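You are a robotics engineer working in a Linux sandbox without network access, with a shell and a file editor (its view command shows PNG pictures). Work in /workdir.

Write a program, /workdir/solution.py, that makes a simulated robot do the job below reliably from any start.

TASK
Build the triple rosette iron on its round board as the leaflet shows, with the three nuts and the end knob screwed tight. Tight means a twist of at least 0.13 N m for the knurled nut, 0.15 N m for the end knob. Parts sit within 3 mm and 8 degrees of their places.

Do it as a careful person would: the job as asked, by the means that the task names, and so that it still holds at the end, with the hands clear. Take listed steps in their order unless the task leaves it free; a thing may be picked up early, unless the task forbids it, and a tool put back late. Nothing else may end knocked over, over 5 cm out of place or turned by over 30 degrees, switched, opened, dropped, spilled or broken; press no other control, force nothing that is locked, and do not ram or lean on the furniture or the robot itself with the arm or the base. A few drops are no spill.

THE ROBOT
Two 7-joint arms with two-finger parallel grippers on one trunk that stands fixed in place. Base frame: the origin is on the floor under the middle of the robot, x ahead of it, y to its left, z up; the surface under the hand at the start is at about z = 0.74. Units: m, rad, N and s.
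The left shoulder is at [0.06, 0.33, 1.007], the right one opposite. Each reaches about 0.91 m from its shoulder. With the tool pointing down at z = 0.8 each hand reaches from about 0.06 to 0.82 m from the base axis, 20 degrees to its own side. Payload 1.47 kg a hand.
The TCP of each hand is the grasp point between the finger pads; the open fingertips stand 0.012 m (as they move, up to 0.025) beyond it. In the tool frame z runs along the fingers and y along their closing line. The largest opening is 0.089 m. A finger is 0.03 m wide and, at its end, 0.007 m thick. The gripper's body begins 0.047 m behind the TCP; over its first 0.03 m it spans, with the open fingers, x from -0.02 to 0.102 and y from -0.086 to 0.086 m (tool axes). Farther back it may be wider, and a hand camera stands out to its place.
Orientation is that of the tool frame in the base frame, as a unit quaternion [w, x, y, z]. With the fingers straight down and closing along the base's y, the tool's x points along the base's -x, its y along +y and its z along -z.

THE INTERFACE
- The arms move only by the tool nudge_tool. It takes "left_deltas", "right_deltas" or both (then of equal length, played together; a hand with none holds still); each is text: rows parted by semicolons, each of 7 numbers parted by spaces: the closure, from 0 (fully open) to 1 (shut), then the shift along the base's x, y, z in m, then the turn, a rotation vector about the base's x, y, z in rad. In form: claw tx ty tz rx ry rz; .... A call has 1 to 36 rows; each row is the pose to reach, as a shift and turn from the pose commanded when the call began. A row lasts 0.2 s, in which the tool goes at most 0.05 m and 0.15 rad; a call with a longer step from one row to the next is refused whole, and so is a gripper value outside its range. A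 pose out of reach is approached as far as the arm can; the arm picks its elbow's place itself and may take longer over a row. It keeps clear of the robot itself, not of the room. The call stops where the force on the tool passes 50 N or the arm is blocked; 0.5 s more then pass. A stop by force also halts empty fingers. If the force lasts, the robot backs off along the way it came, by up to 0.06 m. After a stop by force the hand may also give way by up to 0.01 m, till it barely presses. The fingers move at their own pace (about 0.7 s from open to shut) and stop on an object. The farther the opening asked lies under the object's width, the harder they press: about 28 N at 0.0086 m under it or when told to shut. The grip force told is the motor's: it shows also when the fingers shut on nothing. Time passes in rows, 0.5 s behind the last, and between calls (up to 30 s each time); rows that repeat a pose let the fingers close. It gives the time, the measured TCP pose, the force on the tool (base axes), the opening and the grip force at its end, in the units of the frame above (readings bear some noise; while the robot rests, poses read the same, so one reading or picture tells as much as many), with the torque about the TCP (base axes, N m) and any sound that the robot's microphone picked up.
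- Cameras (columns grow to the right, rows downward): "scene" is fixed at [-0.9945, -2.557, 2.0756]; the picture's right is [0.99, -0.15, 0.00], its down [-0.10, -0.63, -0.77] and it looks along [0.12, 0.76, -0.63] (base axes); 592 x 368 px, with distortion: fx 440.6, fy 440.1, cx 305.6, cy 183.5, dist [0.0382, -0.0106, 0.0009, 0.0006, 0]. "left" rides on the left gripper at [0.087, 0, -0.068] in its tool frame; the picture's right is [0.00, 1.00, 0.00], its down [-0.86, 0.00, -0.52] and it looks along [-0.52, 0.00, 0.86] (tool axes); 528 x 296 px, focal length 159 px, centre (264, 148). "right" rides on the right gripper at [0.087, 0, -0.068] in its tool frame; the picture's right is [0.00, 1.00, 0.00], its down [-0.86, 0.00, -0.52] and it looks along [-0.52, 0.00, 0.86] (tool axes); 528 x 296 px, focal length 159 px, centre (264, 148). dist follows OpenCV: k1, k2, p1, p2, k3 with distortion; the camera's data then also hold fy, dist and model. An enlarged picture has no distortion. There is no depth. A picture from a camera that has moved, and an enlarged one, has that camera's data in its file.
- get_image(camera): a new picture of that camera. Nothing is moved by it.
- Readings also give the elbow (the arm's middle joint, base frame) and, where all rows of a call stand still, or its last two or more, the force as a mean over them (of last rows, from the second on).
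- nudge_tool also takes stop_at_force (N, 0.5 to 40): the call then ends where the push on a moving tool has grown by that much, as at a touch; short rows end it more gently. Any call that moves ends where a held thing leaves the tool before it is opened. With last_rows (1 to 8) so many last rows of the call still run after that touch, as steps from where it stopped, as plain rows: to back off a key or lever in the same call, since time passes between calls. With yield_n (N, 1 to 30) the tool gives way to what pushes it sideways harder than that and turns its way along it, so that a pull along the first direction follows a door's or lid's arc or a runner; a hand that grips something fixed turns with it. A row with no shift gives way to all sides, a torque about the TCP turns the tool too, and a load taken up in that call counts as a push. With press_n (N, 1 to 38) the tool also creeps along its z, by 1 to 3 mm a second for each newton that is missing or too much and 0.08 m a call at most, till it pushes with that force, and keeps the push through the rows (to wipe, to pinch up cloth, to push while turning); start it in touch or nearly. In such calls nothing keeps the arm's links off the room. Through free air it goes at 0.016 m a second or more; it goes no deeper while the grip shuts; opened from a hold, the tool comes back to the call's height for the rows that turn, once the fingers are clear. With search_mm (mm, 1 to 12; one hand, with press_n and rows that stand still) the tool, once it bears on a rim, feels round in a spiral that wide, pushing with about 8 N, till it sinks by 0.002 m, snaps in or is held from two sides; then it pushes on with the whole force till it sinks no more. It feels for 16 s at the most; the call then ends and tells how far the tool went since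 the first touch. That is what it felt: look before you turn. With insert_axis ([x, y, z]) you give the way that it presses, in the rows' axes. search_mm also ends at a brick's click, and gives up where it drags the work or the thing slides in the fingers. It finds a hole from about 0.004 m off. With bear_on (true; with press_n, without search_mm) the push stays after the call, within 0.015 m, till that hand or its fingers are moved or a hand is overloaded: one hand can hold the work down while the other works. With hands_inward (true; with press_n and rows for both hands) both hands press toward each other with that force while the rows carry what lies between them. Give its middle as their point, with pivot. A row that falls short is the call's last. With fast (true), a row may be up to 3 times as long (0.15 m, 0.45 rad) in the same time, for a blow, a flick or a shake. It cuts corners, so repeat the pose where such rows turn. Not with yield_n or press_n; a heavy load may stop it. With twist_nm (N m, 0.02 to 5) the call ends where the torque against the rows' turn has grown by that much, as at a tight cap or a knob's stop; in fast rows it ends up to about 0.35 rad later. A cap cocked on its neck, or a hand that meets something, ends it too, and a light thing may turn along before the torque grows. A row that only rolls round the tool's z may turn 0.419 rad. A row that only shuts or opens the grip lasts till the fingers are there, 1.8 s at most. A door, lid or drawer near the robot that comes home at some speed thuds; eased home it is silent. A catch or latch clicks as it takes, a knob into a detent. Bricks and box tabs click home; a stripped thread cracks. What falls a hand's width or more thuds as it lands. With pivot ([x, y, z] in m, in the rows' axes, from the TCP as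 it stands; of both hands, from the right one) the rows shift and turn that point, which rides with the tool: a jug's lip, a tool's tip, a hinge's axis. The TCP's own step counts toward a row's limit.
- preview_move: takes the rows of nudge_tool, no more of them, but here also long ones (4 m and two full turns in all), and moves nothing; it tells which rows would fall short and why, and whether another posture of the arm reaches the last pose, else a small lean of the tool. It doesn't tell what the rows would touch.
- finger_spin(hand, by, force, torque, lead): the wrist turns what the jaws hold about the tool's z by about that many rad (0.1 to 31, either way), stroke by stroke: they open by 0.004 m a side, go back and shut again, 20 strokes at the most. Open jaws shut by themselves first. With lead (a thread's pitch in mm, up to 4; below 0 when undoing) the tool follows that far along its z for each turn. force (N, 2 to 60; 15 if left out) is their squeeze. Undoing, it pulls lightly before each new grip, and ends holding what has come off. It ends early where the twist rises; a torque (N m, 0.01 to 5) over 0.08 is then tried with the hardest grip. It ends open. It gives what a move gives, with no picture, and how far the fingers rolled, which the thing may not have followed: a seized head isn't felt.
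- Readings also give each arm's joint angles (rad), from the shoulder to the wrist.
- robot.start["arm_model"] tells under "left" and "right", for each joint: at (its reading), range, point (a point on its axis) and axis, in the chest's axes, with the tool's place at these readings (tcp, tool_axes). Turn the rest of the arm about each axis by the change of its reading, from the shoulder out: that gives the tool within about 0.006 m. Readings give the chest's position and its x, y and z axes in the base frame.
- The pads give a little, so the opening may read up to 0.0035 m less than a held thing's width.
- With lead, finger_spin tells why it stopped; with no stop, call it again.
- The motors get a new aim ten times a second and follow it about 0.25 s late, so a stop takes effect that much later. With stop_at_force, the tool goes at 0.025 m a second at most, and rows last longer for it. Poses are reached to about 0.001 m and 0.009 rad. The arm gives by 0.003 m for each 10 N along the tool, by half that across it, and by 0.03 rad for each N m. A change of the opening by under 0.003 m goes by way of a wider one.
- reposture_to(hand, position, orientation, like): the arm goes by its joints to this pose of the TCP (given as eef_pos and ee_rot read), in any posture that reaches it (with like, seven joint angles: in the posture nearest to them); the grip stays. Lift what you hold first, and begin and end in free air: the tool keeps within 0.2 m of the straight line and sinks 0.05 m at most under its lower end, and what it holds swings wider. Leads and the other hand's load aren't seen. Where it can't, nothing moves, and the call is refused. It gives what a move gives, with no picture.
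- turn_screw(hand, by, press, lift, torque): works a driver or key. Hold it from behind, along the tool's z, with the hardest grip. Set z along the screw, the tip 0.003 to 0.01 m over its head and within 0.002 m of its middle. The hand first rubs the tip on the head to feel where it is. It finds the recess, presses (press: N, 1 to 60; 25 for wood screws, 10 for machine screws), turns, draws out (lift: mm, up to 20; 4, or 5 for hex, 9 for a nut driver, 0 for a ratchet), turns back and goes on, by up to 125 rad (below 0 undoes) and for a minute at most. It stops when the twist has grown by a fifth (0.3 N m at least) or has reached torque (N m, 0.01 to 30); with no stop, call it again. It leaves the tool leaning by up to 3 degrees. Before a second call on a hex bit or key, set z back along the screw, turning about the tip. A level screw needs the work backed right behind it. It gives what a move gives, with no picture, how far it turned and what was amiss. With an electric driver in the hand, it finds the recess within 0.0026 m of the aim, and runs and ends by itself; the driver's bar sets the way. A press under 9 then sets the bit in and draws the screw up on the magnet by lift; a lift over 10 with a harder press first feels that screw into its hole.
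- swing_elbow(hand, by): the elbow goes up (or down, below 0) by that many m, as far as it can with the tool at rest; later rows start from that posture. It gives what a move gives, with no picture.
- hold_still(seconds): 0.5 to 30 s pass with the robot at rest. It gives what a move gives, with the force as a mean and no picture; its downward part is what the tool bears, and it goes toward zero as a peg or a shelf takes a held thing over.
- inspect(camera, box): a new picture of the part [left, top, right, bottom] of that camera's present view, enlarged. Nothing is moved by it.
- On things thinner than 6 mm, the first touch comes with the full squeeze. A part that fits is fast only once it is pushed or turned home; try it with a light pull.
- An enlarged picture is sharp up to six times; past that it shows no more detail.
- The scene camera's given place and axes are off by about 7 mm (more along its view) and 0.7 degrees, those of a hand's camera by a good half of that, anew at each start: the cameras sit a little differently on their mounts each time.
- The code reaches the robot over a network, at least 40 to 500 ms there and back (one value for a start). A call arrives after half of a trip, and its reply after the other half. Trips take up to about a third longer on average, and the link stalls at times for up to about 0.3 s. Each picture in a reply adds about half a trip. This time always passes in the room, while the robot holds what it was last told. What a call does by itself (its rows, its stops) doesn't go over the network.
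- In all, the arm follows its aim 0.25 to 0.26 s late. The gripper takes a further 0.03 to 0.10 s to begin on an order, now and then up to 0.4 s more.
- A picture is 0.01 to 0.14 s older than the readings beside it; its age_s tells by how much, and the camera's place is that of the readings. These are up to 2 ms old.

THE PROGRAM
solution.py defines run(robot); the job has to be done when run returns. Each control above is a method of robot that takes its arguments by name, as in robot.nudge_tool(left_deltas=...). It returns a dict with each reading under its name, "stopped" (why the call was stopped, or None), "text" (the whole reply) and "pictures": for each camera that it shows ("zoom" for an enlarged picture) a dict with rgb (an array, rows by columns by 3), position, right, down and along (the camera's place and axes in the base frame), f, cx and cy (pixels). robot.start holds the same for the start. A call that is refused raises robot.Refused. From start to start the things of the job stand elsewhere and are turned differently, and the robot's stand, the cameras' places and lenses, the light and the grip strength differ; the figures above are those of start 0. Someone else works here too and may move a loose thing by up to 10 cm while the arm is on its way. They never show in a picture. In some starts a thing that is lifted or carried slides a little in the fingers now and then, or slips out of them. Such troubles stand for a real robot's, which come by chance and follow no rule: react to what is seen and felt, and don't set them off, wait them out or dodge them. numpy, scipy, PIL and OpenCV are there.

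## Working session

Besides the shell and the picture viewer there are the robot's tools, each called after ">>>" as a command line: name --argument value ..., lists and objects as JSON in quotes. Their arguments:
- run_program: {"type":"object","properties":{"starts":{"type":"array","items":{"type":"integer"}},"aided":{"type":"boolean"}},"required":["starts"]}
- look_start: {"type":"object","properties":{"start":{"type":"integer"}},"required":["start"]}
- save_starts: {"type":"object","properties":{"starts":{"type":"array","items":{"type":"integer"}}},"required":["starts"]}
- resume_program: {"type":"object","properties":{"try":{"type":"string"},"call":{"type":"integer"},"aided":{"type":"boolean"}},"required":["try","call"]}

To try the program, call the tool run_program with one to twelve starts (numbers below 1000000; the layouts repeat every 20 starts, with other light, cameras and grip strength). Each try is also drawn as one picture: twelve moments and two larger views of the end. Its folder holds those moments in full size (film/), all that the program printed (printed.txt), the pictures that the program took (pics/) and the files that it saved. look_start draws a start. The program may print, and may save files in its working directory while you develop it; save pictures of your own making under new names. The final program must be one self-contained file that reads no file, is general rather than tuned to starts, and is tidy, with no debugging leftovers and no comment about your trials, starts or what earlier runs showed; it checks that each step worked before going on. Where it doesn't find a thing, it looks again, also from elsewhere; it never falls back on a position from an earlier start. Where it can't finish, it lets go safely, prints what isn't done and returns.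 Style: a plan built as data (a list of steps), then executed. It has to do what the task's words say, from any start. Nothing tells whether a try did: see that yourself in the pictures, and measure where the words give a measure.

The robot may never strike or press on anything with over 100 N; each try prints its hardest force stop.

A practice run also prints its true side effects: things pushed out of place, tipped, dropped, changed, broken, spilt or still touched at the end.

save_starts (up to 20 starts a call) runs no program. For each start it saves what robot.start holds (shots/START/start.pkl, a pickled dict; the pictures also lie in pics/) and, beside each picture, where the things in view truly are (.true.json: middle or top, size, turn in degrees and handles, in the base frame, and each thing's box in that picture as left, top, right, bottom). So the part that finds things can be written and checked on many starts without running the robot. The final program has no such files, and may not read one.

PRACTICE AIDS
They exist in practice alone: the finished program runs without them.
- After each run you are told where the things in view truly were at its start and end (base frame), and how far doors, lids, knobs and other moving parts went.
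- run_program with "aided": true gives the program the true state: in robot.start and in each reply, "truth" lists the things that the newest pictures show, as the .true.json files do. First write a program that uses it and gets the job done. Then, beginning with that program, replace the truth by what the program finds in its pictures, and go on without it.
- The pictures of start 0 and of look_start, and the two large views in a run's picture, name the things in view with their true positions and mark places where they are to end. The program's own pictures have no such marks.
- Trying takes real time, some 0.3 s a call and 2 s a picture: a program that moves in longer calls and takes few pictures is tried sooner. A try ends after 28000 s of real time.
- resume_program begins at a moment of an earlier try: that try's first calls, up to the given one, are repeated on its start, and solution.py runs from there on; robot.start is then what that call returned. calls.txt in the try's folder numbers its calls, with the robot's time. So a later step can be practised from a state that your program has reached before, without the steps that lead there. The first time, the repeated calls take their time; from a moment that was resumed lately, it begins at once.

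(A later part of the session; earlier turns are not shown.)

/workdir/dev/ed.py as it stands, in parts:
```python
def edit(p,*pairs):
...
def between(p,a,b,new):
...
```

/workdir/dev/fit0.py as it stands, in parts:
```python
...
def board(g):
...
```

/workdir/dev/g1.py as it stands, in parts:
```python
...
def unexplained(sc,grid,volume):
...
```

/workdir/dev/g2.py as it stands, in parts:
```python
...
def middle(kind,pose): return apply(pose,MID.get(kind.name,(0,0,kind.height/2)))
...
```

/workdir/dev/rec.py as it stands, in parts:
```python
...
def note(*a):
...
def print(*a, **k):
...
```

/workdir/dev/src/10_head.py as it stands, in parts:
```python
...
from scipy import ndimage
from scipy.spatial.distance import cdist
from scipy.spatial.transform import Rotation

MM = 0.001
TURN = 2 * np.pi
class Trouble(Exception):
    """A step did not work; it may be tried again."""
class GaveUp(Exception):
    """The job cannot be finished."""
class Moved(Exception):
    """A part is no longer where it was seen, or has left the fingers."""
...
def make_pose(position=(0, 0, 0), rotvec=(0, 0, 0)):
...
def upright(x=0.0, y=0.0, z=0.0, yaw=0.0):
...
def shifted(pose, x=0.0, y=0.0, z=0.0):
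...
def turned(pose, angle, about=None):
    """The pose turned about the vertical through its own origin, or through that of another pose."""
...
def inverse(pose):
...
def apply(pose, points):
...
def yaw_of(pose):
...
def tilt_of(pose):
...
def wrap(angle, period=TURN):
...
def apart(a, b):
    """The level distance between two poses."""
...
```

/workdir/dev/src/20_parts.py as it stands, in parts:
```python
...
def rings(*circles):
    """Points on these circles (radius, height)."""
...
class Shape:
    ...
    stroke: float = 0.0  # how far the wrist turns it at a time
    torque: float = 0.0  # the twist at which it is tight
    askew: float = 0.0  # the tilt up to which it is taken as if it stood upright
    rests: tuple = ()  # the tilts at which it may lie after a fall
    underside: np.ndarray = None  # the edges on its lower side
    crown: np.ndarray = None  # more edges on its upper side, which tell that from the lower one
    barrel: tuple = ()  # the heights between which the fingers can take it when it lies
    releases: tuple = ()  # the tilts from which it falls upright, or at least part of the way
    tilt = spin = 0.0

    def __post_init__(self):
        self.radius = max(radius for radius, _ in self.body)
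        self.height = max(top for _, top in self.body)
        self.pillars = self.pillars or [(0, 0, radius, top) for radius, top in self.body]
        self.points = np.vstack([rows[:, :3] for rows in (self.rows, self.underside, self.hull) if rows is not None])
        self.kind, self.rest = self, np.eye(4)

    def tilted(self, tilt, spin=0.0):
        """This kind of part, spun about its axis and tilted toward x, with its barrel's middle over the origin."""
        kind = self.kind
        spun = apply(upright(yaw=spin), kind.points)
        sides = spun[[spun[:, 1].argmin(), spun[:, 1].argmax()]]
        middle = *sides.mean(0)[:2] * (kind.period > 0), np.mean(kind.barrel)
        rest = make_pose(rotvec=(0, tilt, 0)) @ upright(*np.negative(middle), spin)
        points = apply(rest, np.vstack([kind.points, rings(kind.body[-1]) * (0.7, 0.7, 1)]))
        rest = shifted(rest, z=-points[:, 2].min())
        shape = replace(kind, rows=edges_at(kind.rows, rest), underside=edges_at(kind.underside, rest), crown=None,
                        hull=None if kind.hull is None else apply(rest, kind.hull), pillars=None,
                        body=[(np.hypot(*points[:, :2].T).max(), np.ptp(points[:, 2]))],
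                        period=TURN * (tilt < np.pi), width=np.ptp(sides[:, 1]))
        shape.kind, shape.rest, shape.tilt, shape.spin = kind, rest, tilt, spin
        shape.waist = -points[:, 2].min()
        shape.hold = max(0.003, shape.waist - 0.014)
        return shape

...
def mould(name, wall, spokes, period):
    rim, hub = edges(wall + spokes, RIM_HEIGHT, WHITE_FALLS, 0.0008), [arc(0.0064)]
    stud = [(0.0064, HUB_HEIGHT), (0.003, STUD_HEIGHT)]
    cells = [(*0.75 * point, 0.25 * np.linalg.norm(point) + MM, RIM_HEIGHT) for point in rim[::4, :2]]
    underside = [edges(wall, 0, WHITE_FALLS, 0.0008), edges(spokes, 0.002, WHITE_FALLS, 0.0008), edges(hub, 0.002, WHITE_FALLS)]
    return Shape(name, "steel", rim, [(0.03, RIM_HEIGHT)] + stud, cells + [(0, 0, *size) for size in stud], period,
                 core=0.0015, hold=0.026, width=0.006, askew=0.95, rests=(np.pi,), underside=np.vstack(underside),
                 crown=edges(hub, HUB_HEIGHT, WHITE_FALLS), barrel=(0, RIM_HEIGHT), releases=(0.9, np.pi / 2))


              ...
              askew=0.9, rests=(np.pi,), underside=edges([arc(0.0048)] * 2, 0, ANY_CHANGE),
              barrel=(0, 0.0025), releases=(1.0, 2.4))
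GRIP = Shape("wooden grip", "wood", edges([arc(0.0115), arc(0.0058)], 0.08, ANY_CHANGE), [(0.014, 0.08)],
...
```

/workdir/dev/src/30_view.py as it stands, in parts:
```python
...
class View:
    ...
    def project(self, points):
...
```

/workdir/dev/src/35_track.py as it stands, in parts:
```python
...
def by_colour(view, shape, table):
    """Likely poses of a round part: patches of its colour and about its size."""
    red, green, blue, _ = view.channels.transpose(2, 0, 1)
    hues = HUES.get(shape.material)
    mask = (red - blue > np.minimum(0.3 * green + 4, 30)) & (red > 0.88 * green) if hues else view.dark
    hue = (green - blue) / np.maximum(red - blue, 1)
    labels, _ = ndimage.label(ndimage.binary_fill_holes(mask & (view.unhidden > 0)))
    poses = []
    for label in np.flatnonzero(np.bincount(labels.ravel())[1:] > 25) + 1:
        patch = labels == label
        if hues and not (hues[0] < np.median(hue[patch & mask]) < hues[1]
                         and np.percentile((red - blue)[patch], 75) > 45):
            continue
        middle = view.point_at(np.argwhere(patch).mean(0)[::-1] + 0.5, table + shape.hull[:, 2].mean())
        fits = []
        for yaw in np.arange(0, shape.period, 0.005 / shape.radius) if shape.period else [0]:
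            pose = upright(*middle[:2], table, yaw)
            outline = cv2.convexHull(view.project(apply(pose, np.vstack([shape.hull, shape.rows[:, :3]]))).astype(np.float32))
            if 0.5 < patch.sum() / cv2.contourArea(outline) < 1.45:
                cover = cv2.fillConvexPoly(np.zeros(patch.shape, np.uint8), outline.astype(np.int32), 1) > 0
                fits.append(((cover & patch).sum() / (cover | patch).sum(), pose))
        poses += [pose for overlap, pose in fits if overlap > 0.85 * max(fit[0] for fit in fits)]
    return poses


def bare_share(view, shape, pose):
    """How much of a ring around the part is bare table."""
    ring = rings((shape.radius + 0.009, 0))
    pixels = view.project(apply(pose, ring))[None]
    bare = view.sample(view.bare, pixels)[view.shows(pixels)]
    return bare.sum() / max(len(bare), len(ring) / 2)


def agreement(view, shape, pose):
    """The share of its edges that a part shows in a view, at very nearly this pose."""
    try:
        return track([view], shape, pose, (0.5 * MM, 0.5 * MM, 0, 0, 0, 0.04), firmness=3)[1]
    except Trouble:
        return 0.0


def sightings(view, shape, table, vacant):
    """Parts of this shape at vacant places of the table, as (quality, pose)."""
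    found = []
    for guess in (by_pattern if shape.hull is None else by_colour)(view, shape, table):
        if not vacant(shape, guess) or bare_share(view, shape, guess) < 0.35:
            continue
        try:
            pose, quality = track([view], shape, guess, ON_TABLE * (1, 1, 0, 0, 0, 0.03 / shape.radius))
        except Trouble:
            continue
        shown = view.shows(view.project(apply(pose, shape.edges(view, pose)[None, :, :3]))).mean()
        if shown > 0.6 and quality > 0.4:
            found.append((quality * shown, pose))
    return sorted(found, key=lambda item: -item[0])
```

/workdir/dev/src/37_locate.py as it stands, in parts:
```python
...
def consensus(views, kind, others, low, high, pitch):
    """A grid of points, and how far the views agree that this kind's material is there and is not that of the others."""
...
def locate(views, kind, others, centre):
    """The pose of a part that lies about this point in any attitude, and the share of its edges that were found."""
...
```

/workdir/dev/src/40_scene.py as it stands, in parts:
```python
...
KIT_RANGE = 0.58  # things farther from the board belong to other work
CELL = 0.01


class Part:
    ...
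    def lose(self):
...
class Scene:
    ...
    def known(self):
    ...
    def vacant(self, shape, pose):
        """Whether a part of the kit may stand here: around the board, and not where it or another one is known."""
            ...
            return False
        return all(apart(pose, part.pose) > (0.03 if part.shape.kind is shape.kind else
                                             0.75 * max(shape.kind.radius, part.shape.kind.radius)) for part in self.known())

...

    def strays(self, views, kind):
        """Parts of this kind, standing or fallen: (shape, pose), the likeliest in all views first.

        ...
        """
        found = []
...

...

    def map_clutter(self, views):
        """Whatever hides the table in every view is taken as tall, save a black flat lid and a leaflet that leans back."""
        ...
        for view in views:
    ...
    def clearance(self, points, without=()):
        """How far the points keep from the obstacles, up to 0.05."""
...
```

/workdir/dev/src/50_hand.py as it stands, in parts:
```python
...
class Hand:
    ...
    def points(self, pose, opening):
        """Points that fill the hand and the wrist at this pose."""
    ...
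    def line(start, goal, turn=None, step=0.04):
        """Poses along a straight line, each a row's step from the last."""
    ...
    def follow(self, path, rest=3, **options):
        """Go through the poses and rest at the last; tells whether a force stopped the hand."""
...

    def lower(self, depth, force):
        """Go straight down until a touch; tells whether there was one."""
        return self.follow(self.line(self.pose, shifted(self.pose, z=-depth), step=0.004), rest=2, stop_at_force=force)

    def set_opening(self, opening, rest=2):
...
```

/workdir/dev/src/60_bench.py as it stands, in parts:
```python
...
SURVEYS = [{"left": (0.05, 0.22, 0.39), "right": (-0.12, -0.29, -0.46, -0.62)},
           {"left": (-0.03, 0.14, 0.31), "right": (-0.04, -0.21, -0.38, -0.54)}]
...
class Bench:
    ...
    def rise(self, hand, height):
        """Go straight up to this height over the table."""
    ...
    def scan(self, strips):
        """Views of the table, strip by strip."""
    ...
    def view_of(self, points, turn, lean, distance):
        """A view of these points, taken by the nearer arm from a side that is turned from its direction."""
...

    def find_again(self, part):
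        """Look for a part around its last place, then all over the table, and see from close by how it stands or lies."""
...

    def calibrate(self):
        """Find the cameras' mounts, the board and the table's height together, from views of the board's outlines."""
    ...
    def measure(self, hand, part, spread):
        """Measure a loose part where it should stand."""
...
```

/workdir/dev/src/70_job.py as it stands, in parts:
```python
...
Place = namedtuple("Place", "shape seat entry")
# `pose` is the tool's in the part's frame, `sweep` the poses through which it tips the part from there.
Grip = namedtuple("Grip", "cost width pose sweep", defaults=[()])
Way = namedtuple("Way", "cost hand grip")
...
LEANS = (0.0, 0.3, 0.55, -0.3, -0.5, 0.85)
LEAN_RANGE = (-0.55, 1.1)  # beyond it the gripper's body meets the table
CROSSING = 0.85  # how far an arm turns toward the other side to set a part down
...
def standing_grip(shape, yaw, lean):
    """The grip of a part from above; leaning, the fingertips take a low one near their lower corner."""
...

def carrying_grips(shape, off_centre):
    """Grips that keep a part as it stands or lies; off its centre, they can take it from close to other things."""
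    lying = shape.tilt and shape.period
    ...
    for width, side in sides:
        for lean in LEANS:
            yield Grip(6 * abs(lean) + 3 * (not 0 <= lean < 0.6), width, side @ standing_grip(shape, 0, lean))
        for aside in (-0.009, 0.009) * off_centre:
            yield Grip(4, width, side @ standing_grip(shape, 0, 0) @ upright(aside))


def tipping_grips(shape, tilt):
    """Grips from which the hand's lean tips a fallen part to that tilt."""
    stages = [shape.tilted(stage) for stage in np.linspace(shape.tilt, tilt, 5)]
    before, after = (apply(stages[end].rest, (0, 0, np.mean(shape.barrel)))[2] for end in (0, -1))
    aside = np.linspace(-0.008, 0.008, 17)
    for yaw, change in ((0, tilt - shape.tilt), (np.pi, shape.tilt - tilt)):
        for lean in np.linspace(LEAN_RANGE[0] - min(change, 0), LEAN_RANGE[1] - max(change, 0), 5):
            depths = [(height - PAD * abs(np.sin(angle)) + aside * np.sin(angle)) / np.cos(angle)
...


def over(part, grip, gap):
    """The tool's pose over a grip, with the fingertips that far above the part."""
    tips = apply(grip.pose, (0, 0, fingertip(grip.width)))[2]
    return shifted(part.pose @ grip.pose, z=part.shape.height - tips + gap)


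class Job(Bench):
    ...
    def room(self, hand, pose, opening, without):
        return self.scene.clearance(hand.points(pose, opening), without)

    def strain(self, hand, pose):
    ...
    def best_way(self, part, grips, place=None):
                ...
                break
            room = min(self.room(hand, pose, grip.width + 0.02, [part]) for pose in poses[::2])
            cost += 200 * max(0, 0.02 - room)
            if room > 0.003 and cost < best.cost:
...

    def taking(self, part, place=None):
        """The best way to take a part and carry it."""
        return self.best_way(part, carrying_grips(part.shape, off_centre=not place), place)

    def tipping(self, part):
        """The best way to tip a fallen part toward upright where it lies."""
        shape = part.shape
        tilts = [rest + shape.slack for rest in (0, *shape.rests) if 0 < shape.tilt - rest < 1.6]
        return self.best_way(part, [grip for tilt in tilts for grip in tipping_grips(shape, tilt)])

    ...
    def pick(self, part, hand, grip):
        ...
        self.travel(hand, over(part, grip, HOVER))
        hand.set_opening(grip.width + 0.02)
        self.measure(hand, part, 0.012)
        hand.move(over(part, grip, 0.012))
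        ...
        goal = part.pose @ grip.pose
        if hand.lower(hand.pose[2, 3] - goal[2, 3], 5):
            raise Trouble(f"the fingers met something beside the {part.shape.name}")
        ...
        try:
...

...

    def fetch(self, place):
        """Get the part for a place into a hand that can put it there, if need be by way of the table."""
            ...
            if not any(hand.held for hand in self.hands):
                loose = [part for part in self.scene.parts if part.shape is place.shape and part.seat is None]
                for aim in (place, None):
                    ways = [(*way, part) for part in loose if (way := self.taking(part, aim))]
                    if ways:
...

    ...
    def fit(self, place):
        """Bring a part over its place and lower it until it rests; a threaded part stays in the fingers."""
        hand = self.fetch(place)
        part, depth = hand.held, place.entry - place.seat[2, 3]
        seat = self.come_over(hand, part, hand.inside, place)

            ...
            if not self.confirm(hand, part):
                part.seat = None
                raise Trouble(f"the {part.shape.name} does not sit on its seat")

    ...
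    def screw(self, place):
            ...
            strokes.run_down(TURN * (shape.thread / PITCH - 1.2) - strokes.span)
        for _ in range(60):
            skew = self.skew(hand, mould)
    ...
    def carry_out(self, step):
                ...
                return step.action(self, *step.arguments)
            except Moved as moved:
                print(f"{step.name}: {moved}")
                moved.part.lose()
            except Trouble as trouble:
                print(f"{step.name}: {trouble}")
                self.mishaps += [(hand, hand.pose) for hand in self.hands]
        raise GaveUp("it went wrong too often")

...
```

```bash
cd /workdir/dev; python - <<'E'
from ed import *
edit('10_head.py',('from scipy.spatial.distance import cdist\n','from scipy.spatial import KDTree\nfrom scipy.spatial.distance import cdist\n'))
edit('20_parts.py',
('releases=(0.9, np.pi / 2))','releases=(0.95,))'),('releases=(1.0, 2.4))','releases=(1.25,))'),
('period=TURN * (tilt < np.pi), width','period=TURN * (tilt < np.pi or kind.period > 0), width'),
('    tilt = spin = 0.0\n','    tilt = spin = waist = 0.0  # how it lies, and how high its barrel\'s middle is then\n'))
# the round parts are now only looked for standing by colour
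between('35_track.py','        fits = []\n        for yaw in','def bare_share','''        pose = upright(*middle[:2], table)
        outline = cv2.convexHull(view.project(apply(pose, shape.points)).astype(np.float32))
        if 0.5 < patch.sum() / cv2.contourArea(outline) < 1.45:
            poses.append(pose)
    return poses


''')
between('35_track.py','def agreement','def sightings','')
edit('35_track.py',('"""Parts of this shape at vacant','"""Parts of this shape that stand at vacant'))
between('40_scene.py','    def strays(self','    def map_clutter','''    def alike(self, kind):
        return [part for part in self.known() if part.shape.material == kind.material]

    def on_clutter(self, places):
        return KDTree(self.clutter[:, :2]).query(places)[0] < CELL

    def traces(self, views, kind, low, high):
        """The points between these bounds at which the views show most of this kind's material that is unexplained."""
        grid, volume = consensus(views, kind, self.alike(kind), low, high, 4 * MM)
        places = grid[:, :, 0, :2]
        volume[KDTree(self.bare).query(places)[0] > 0.06] = 0
        volume[np.linalg.norm(places - self.board.pose[:2, 3], axis=2) > KIT_RANGE] = 0
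        volume[self.on_clutter(places)] *= 0.2
        mass = ndimage.gaussian_filter(volume, 0.55 * kind.radius / (4 * MM), mode="constant")
        for _ in range(4):
            point = grid[np.unravel_index(mass.argmax(), mass.shape)]
            if mass.max() > LEAST_MASS * (1 if kind.hull is None else 5):
                yield point
            mass[np.linalg.norm(places - point[:2], axis=2) < kind.radius + 0.02] = 0

    def identify(self, part, views, centre, share):
        """See whether a lost part lies about this point, with that share of its usual quality, and note how it lies."""
        kind = part.shape.kind
        pose, quality = locate(views, kind, self.alike(kind), centre)
        yaw, tilt, spin = Rotation.from_matrix(pose[:3, :3]).as_euler("ZYZ")
        tilt = next((rest for rest in (0, *kind.rests) if abs(rest - tilt) * kind.radius < 1.5 * MM), tilt)
        pivot = upright(z=kind.points[:, 2].mean())
        pose = upright(*(pose @ pivot)[:3, 3], yaw) @ make_pose(rotvec=(0, tilt, 0)) @ upright(yaw=spin) @ inverse(pivot)
        shape = kind if tilt < kind.askew else kind.tilted(tilt, spin)
        pose = pose @ inverse(shape.rest)
        if abs(pose[2, 3] - self.table) < 0.003 and tilt == shape.tilt:
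            pose[2, 3] = self.table
        note("locate", views[0].index, kind.name, quality, tilt, pose[:3, 3], centre)
        if self.on_clutter(pose[:2, 3]) and (tilt or quality < share * kind.least_quality / 0.8):
            return False
        if quality > share * kind.least_quality and pose[2, 3] > self.table - 0.012:
            part.shape, part.pose = shape, pose
        return not part.lost

    def forget_clutter(self, part):
        """Clutter that was taken to be where a part stands was the part itself."""
        if self.on_clutter(part.pose[:2, 3]):
            distances = np.linalg.norm(self.clutter[:, :2] - part.pose[:2, 3], axis=1)
            self.clutter = self.clutter[distances > part.shape.radius + 2 * CELL]

''')
edit('40_scene.py',('CELL = 0.01\n','CELL = 0.01\nLEAST_MASS = 0.008\n'),
('''        return all(apart(pose, part.pose) > (0.03 if part.shape.kind is shape.kind else
                                             0.75 * max(shape.kind.radius, part.shape.kind.radius)) for part in self.known())''',
'''        return all(apart(pose, part.pose) > (0.03 if part.shape is shape else 0.75 * max(shape.radius, part.shape.radius))
                   for part in self.known())'''))
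between('60_bench.py','    def find_again(self','    def calibrate','''    def searches(self, part):
        """Views and the bounds that they cover: around a part's last place first, then all over the table."""
        table, last, bare = self.scene.table, part.last_place[:2], self.scene.bare
        around = part.shape.kind.box(upright(*last, table), 0.13)
        yield ([self.view_of(around, turn, 0.35, 0.34) for turn in (3.1, 2.0, 4.2)],
               (*last - 0.2, table), (*last + 0.2, table + 0.2))
        for strips in SURVEYS:
            yield list(self.scan(strips)), (*bare.min(0) - 0.06, table), (*bare.max(0) + 0.06, table + 0.08)

    def find_again(self, part):
        """Search for a part, and see from close by how it stands or lies."""
        kind = part.shape.kind
        for hand in self.hands:
            self.rise(hand, 0.22)
        for views, low, high in self.searches(part):
            for centre in self.scene.traces(views, kind, low, high):
                if not self.scene.identify(part, views, centre, 0.7):
                    continue
                box = part.shape.box(part.pose, 0.018)
                centre = apply(part.pose, part.shape.points.mean(0))
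                try:
                    close = [self.view_of(box, turn, 0.15, 0.16 + kind.radius) for turn in (2.1, 3.1, 4.1)]
                finally:
                    part.pose = None
                if self.scene.identify(part, close, centre, 0.85):
                    note("found again", close[0].index, kind.name, part.shape.tilt or tilt_of(part.pose), part.pose[:3, 3])
                    return self.scene.forget_clutter(part)
        raise GaveUp(f"the {kind.name} is nowhere to be found")

''')
edit('50_hand.py',('''    def lower(self, depth, force):
        """Go straight down until a touch; tells whether there was one."""
        return self.follow(self.line(self.pose, shifted(self.pose, z=-depth), step=0.004), rest=2, stop_at_force=force)
''','''    def feel(self, goal, force):
        """Go slowly toward the goal until a touch; tells whether there was one."""
        return self.follow(self.line(self.pose, goal, step=0.004), rest=2, stop_at_force=force)

    def lower(self, depth, force):
        return self.feel(shifted(self.pose, z=-depth), force)
'''))
edit('70_job.py',
('''# `pose` is the tool's in the part's frame, `sweep` the poses through which it tips the part from there.
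Grip = namedtuple("Grip", "cost width pose sweep", defaults=[()])''',
'''# `pose` is the tool's in the part's frame, `sweep` the poses through which it tips the part from there,
# and `play` how much wider than the part the fingers come.
Grip = namedtuple("Grip", "cost width pose sweep play", defaults=[(), 0.02])'''),
('LEAN_RANGE = (-0.55, 1.1)  # beyond it the gripper\'s body meets the table','LEAN_RANGE = (-0.8, 1.3)'),
('''def carrying_grips(shape, off_centre):
    """Grips that keep a part as it stands or lies; off its centre, they can take it from close to other things."""''',
'''def carrying_grips(shape, cramped):
    """Grips that keep a part as it stands or lies; in a cramped place also narrow ones, and ones off its centre."""'''),
('''        for lean in LEANS:
            yield Grip(6 * abs(lean) + 3 * (not 0 <= lean < 0.6), width, side @ standing_grip(shape, 0, lean))
        for aside in (-0.009, 0.009) * off_centre:
            yield Grip(4, width, side @ standing_grip(shape, 0, 0) @ upright(aside))
''','''        grips = [Grip(6 * abs(lean) + 3 * (not 0 <= lean < 0.6), width, side @ standing_grip(shape, 0, lean))
                 for lean in LEANS]
        grips += [Grip(4, width, side @ standing_grip(shape, 0, 0) @ upright(aside)) for aside in (-0.009, 0.009) * cramped]
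        yield from grips
        yield from [grip._replace(cost=grip.cost + 2, play=0.009) for grip in grips * cramped]
'''),
('''    stages = [shape.tilted(stage) for stage in np.linspace(shape.tilt, tilt, 5)]
    before, after = (apply(stages[end].rest, (0, 0, np.mean(shape.barrel)))[2] for end in (0, -1))
''','''    stages = [shape.tilted(stage, shape.spin) for stage in np.linspace(shape.tilt, tilt, 5)]
    before, after = stages[0].waist, stages[-1].waist
'''),
('LEAN_RANGE[1] - max(change, 0), 5)','LEAN_RANGE[1] - max(change, 0), 9)'),
('''    return shifted(part.pose @ grip.pose, z=part.shape.height - tips + gap)''','''    return part.pose @ shifted(grip.pose, z=part.shape.height - tips + gap)'''),
('''        return self.scene.clearance(hand.points(pose, opening), without)
''','''        points = hand.points(pose, opening)
        return self.scene.clearance(points, without) if points[:, 2].min() > self.scene.table - MM else 0
'''),
('''            room = min(self.room(hand, pose, grip.width + 0.02, [part]) for pose in poses[::2])
''','''            room = min(self.room(hand, pose, grip.width + grip.play, [part])
                       for pose in poses[::2] + [over(part, grip, 0.012)])
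'''),
('carrying_grips(part.shape, off_centre=not place)','carrying_grips(part.shape, cramped=not place)'),
('''        """The best way to tip a fallen part toward upright where it lies."""
        shape = part.shape
        tilts = [rest + shape.slack for rest in (0, *shape.rests) if 0 < shape.tilt - rest < 1.6]
''','''        """The best way to tip a fallen part toward upright where it lies, if that is on the open table."""
        shape = part.shape
        footprint = apply(upright(*part.pose[:2, 3], self.scene.table), rings((shape.radius, 0)))
        if self.scene.clearance(footprint, [part]) < 0.003:
            return None
        tilts = [tilt for tilt in shape.releases if 0.1 < shape.tilt - tilt < 1.9]
'''),
('''        hand.set_opening(grip.width + 0.02)
        self.measure(hand, part, 0.012)''','''        hand.set_opening(grip.width + grip.play)
        self.measure(hand, part, 0.012)'''),
('if hand.lower(hand.pose[2, 3] - goal[2, 3], 5):','if hand.feel(goal, 5):'),
('''            hand.set_opening(grip.width + 0.02)
            raise''','''            hand.set_opening(grip.width + grip.play)
            raise'''),
('''        """Bring a part over its place and lower it until it rests; a threaded part stays in the fingers."""
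''','''        """Bring a part over its place and lower it until it rests; a threaded part stays in the fingers."""
        if self.fell_into(place):
            return
'''),
('''    def fetch(self, place):''','''    def loose(self, shape):
        return [part for part in self.scene.parts if part.shape is shape and part.seat is None]

    def fell_into(self, place):
        """Whether a part that slipped from the fingers was found in its place; it counts as fitted then."""
        shape = place.shape
        for part in self.loose(shape):
            offset = inverse(self.board.pose @ place.seat) @ part.pose
            skew = wrap(yaw_of(offset), shape.period) if shape.period else 0
            if (not any(hand.held for hand in self.hands) and part.located and tilt_of(offset) < 0.1 and abs(skew) < 0.08
                    and np.hypot(*offset[:2, 3]) < 0.002 and offset[2, 3] < shape.thread + 0.002):
                part.seat = turned(place.seat, yaw_of(offset) - skew)
                part.pose = self.board.pose @ part.seat
                return True
        return False

    def fetch(self, place):'''),
('''                loose = [part for part in self.scene.parts if part.shape is place.shape and part.seat is None]
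''',''),
('for part in loose if (way','for part in self.loose(place.shape) if (way'),
('for _ in range(60):','for _ in range(90):'),
('''                part.seat = None
                raise Trouble(f"the {part.shape.name} does not sit on its seat")''','''                part.seat = None
                raise Moved(part)'''),
(' and part.located and',' and'),
('''            except Moved as moved:
                print(f"{step.name}: {moved}")
                moved.part.lose()
            except Trouble as trouble:
                print(f"{step.name}: {trouble}")
                self.mishaps += [(hand, hand.pose) for hand in self.hands]
''','''            except (Moved, Trouble) as mishap:
                print(f"{step.name}: {mishap}")
                self.mishaps += [(hand, hand.pose) for hand in self.hands]
                if isinstance(mishap, Moved):
                    mishap.part.lose()
'''))
E
cat mock.py; cat w2.py; cat w3.py
```

```text
"""kinematic dry run of the planner on saved surveys"""
from util import *
import pickle,sys,time,types
LOG=[]
S.note=lambda *a: LOG.append(a); S._truth_of=lambda h:''; S.print=lambda *a: LOG.append(('PRINT',)+a)
class MHand(Hand):
    def __init__(s,robot,side): super().__init__(robot,side); s.joints=list(s.joints); s.t=0
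    def send(s,rows,**o):
        base=s.pose.copy(); prev=base
        assert 0<len(rows)<=36
        for r in rows:
            p=make_pose(rotvec=r[1])@base; p[:3,3]=base[:3,3]+r[0]
            d=np.linalg.norm(p[:3,3]-prev[:3,3]); a=np.linalg.norm(rotvec_between(prev,p))
            assert d<=0.048 and (a<=0.1499 or (d<1e-6 and a<0.419)),(d,a)
            s.joints[6]+=s.roll_sign*(wrap(yaw_of(p)-yaw_of(prev))-wrap(s.azimuth(p)-s.azimuth(prev)))
            s.job.stat['roll']=max(s.job.stat['roll'],abs(s.joints[6])); s.job.stat['reach']=min(s.job.stat['reach'],s.posture(p).spare); s.job.stat['bend']=min(s.job.stat['bend'],s.posture(p).bend)
            if s.job.travelling and (d>1e-5 or a>1e-5):
                for m in (prev*.5+p*.5,p):
                    c=s.job.scene.clearance(s.points(m,s.opening),[s.held])
                    if c<min(s.job.allow-0.001,0.012) and c<s.job.stat['clear'][0]: s.job.stat['clear']=(round(c,4),round(s.job.allow,4),s.job.stepname[:30],m[:3,3].round(3))
            prev=p; s.t+=0.2
        s.pose=p; s.t+=0.7
        c=rows[-1][2] if len(rows[-1])>2 else s.closure
        s.opening=(1-c)*FULL_OPENING
        for part in s.job.scene.known():
            if part is s.held or part is s.job.target: s.opening=max(s.opening,s.job.w)
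        s.reply={'stopped':'twist' if o.get('twist_nm',0.13)!=0.13 else None,'text':'',s.side+'_torque':[0,0,0],s.side+'_grip_force':0}
        return s.reply
    def wound_up(s): return False
    def raise_elbow(s): pass
    def lower(s,depth,force):
        if s.held: depth-=0.005+(s.held.shape.thread if force==6 else 0)
        return super().lower(depth,force)
S.Hand=MHand
class MJob(Job):
    travelling=False; target=None
    def route(s,hand,goal):
        s.allow=min(s.scene.clearance(hand.points(p,hand.opening),[hand.held]) for p in (hand.pose,goal)); s.travelling=True
        return super().route(hand,goal)
    def travel(s,hand,goal): super().travel(hand,goal); s.travelling=False
    def pick(s,part,hand,grip): s.target=part; s.w=grip.width; super().pick(part,hand,grip); s.target=None
    def measure(s,*a): pass
    def measure_board(s,*a): pass
    def measure_held(s,*a): pass
    def measure_fitted(s,*a): return np.eye(4)
def load(run):
    d=pickle.load(open(sorted(glob.glob(run+'/state_*_cal.pkl'))[0],'rb'))
    job=MJob(types.SimpleNamespace(start=pickle.load(open(run+'/start_small.pkl','rb'))))
    sc=job.scene; sc.table, sc.clutter, sc.bare = d['table'], d['clutter'], d['bare']
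    for part,(n,p,f) in zip(sc.parts,d['parts']): part.pose=p
    for h,(m,c,k,ins,pose,op,j) in zip(job.hands,d['hands']): h.pose,h.opening,h.joints,h.job=pose,op,list(j),job
    job.stat=dict(roll=0,reach=1,bend=9,clear=(1,)); return job
def perturb(job,rng,k):
    sc=job.scene
    for part in rng.choice(sc.parts[1:],k,replace=False):
        for _ in range(200):
            p=turned(shifted(part.pose,*rng.uniform(0.03,0.1)*direction(rng.uniform(0,7))),rng.uniform(-3,3))
            room=sc.columns(p[None,:3,3],[part])[0].min(initial=1)-part.shape.radius
            if room>0.015 and cdist(p[None,:2,3],sc.bare).min()<0.02: part.pose=p; break
if __name__=='__main__':
    k=int(sys.argv[1]); seed=int(sys.argv[2]); runs=sorted(glob.glob('../runs/02[23]_*'))
    for i in map(int,sys.argv[3:]):
        job=load(runs[i]); LOG.clear(); t=time.time(); perturb(job,np.random.default_rng(seed*100+i),k); res='ok'
        try:
            for step in make_plan()[2:]: job.stepname=step.name; job.carry_out(step)
            job.leave()
        except GaveUp as e: res='FAIL '+step.name+' '+str([l[1] for l in LOG if l[0]=='PRINT'][-1:])
        g=' '.join((l[1][:3]+l[2][0]+('' if not l[4] else str(l[4])[1:])) if l[0]=='grasp' else '>' for l in LOG if l[0] in('grasp','set aside'))
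        print(i,res,g,'| roll %.2f reach %.3f bend %.2f'%(job.stat['roll'],job.stat['reach'],job.stat['bend']),job.stat['clear'] if job.stat['clear'][0]<1 else '','cpu %.0f'%(time.time()-t),sum(l[0]=='PRINT' for l in LOG) or '',flush=True)
"""kinematic test of standing fallen parts up"""
from mock import *
runs=sorted(glob.glob('../runs/02[23]_*'))
def fit_upto(job,n):
    used=[]
    for step in make_plan()[2:2+n]:
        pl=step.arguments[0]; part=[p for p in job.scene.parts if p.shape is pl.shape and p.seat is None][0]
        part.seat=pl.seat; part.pose=job.board.pose@pl.seat
def find_again(s,part):
    k=part.shape.kind; h=s.last
    if h.sweep:
        R=h.sweep[-1]@inverse(h.pose); M=s.origin@R@part.shape.rest; z=M[:3,2]; t=np.arccos(z[2])
        rest=max(r for r in (0,*k.rests) if r<t)
        part.shape=k.tilted(rest) if rest else k; part.pose=upright(*part.last_place,np.arctan2(z[1],z[0])); s.seq+='T%.1f '%rest
    else: part.pose=s.spot; s.seq+='M '
    for hand in s.hands: s.rise(hand,0.22)
MJob.find_again=find_again
pk=MJob.pick
def pick(s,part,hand,g): s.last=g; s.origin=part.pose.copy(); pk(s,part,hand,g); s.seq+=hand.side[0]+'F'*(g.width!=part.shape.width)
MJob.pick=pick
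sf=MJob.set_aside
def set_aside(s,h,w): p=h.held; sf(s,h,w); s.spot=p.pose
MJob.set_aside=set_aside
seed=int(sys.argv[1]); res=[]
for i in range(20):
  for rep in range(int(sys.argv[2])):
    rng=np.random.default_rng(seed*1000+i*20+rep); job=load(runs[i]); sc=job.scene; job.seq=''; job.stepname=''; LOG.clear(); t=time.time()
    kind=rng.choice([NUT,NUT,NUT,NUT,KNOB,GRIP]); n={NUT:4+rng.integers(3),GRIP:8,KNOB:9}[kind]; fit_upto(job,n)
    part=[p for p in sc.parts if p.shape is kind and p.seat is None][0]
    tilt=rng.choice((0,)*(kind is NUT)+kind.rests); part.shape=kind.tilted(tilt) if tilt else kind; p0=part.pose[:2,3].copy()
    while True:
        xy=p0+(job.board.pose[:2,3]-p0)*rng.uniform(0,0.7)+rng.normal(0,0.06,2)
        part.pose=upright(*xy,sc.table,rng.uniform(0,7))
        room=sc.columns(part.pose[None,:3,3],[part])[0].min(initial=1)-part.shape.radius
        if room>0 and cdist(xy[None],sc.bare).min()<0.04:
            if tilt==np.pi/2 and rng.random()<0.6:
                q=part.pose
                for _ in range(100):
                    n_=q@upright(0,0.002)
                    if sc.columns(apply(n_,part.shape.hull),[part])[0].min(initial=1)<0 or cdist(n_[None,:2,3],sc.bare).min()>0.04: break
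                    q=n_
                part.pose=q; xy=q[:2,3]; room=sc.columns(q[None,:3,3],[part])[0].min(initial=1)-part.shape.radius
            break
    for hand in job.hands: job.rise(hand,0.3)
    job.mishaps=[]; r='ok'
    try:
        job.restore()
        if not (job.taking(part,make_plan()[2+n].arguments[0]) or job.taking(part)): r='FAIL not takeable'
    except (GaveUp,Trouble) as e: r='FAIL '+str(e)
    res.append(r=='ok')
    if r!='ok' or len(sys.argv)>3 or time.time()-t>15: print(i,rep,kind.name,round(tilt,2),xy,'room %.3f'%room,'dboard %.3f'%apart(part.pose,job.board.pose),job.seq,r,'cpu %.0f'%(time.time()-t),flush=True)
print(np.mean(res),len(res))
"""false sightings in recorded surveys"""
from util import *
import pickle
for run in sorted(glob.glob(sys.argv[1])):
    R=records(run); V=[mkview(d) for d in R[:14 if R[13]['pose'][2,3]>1.06 and R[13]['pose'][1,3]<-0.6 else 12]]
    s=int(run.split('start')[1]); T=[t for t in truth(s) if t['name'] in NAMES]; b=np.array([t for t in T if t['name']=='rosette board'][0]['centre'][:2]); out=[]
    for shape in (NUT,GUARD,GRIP,KNOB):
        good={}; bad=[]
        for v in V:
            for q,p in sightings(v,shape,0.74,lambda s,p:np.linalg.norm(p[:2,3]-b)<KIT_RANGE):
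                d=[(np.linalg.norm(p[:2,3]-t['centre'][:2]),tuple(t['centre'])) for t in T if NAMES[t['name']] is shape]
                if min(d)[0]<0.03: good.setdefault(min(d)[1],[]).append((q,min(d)[0]))
                else: bad.append((round(q,2),*p[:2,3].round(2).tolist()))
        out.append('%s %s err%.0f %s'%(shape.name[-4:],[round(max(g)[0],2) for g in good.values()],1000*max(e for g in good.values() for q,e in g),max(bad) if bad else ''))
    print(run[-12:],' | '.join(out).replace('np.float64',''),flush=True)
```

```bash
cd /workdir/dev; ls; wc -l src/*.py
```

```text
a0.txt
a1.txt
base.py
build.py
c1.py
cal4.npy
cases.py
chk_survey.py
d1.py
drops.pkl
e1.py
ed.py
final.py
fit0.py
fit1.py
fit2.py
fit3.py
fit4.py
fit5.py
g1.py
g1a.txt
g1b.txt
g2.py
g3.py
grip_c.pkl
jr.py
k1.py
k10.py
k11.py
k12.py
k13.py
k14.py
k15.py
k2.py
k3.py
k4.py
k5.py
k6.py
k7.py
k8.py
k9.py
m0.png
m1.png
m1.py
m101.png
m108.png
m118.png
m2.png
m2.py
m3.png
m3.py
m4.py
m5.py
maps.py
margins.py
mock.py
mont.py
p0.txt
p1.py
prof.py
rec.py
remap.py
round_views.pkl
src
src_bak1
src_bak2
src_bak3
src_bak4
src_bak5
src_bak6
sum4.py
t.png
t1.py
t2.py
test_detect.py
test_scene.py
tile.py
tx.py
util.py
v1.py
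v2.py
v3.py
v4.py
v5.py
v6.py
v7.py
v8.py
w1.py
w2.py
w3.py
  103 src/10_head.py
  188 src/20_parts.py
   95 src/30_view.py
  194 src/35_track.py
   63 src/37_locate.py
  170 src/40_scene.py
  234 src/50_hand.py
   55 src/55_strokes.py
  220 src/60_bench.py
  453 src/70_job.py
 1775 total
```

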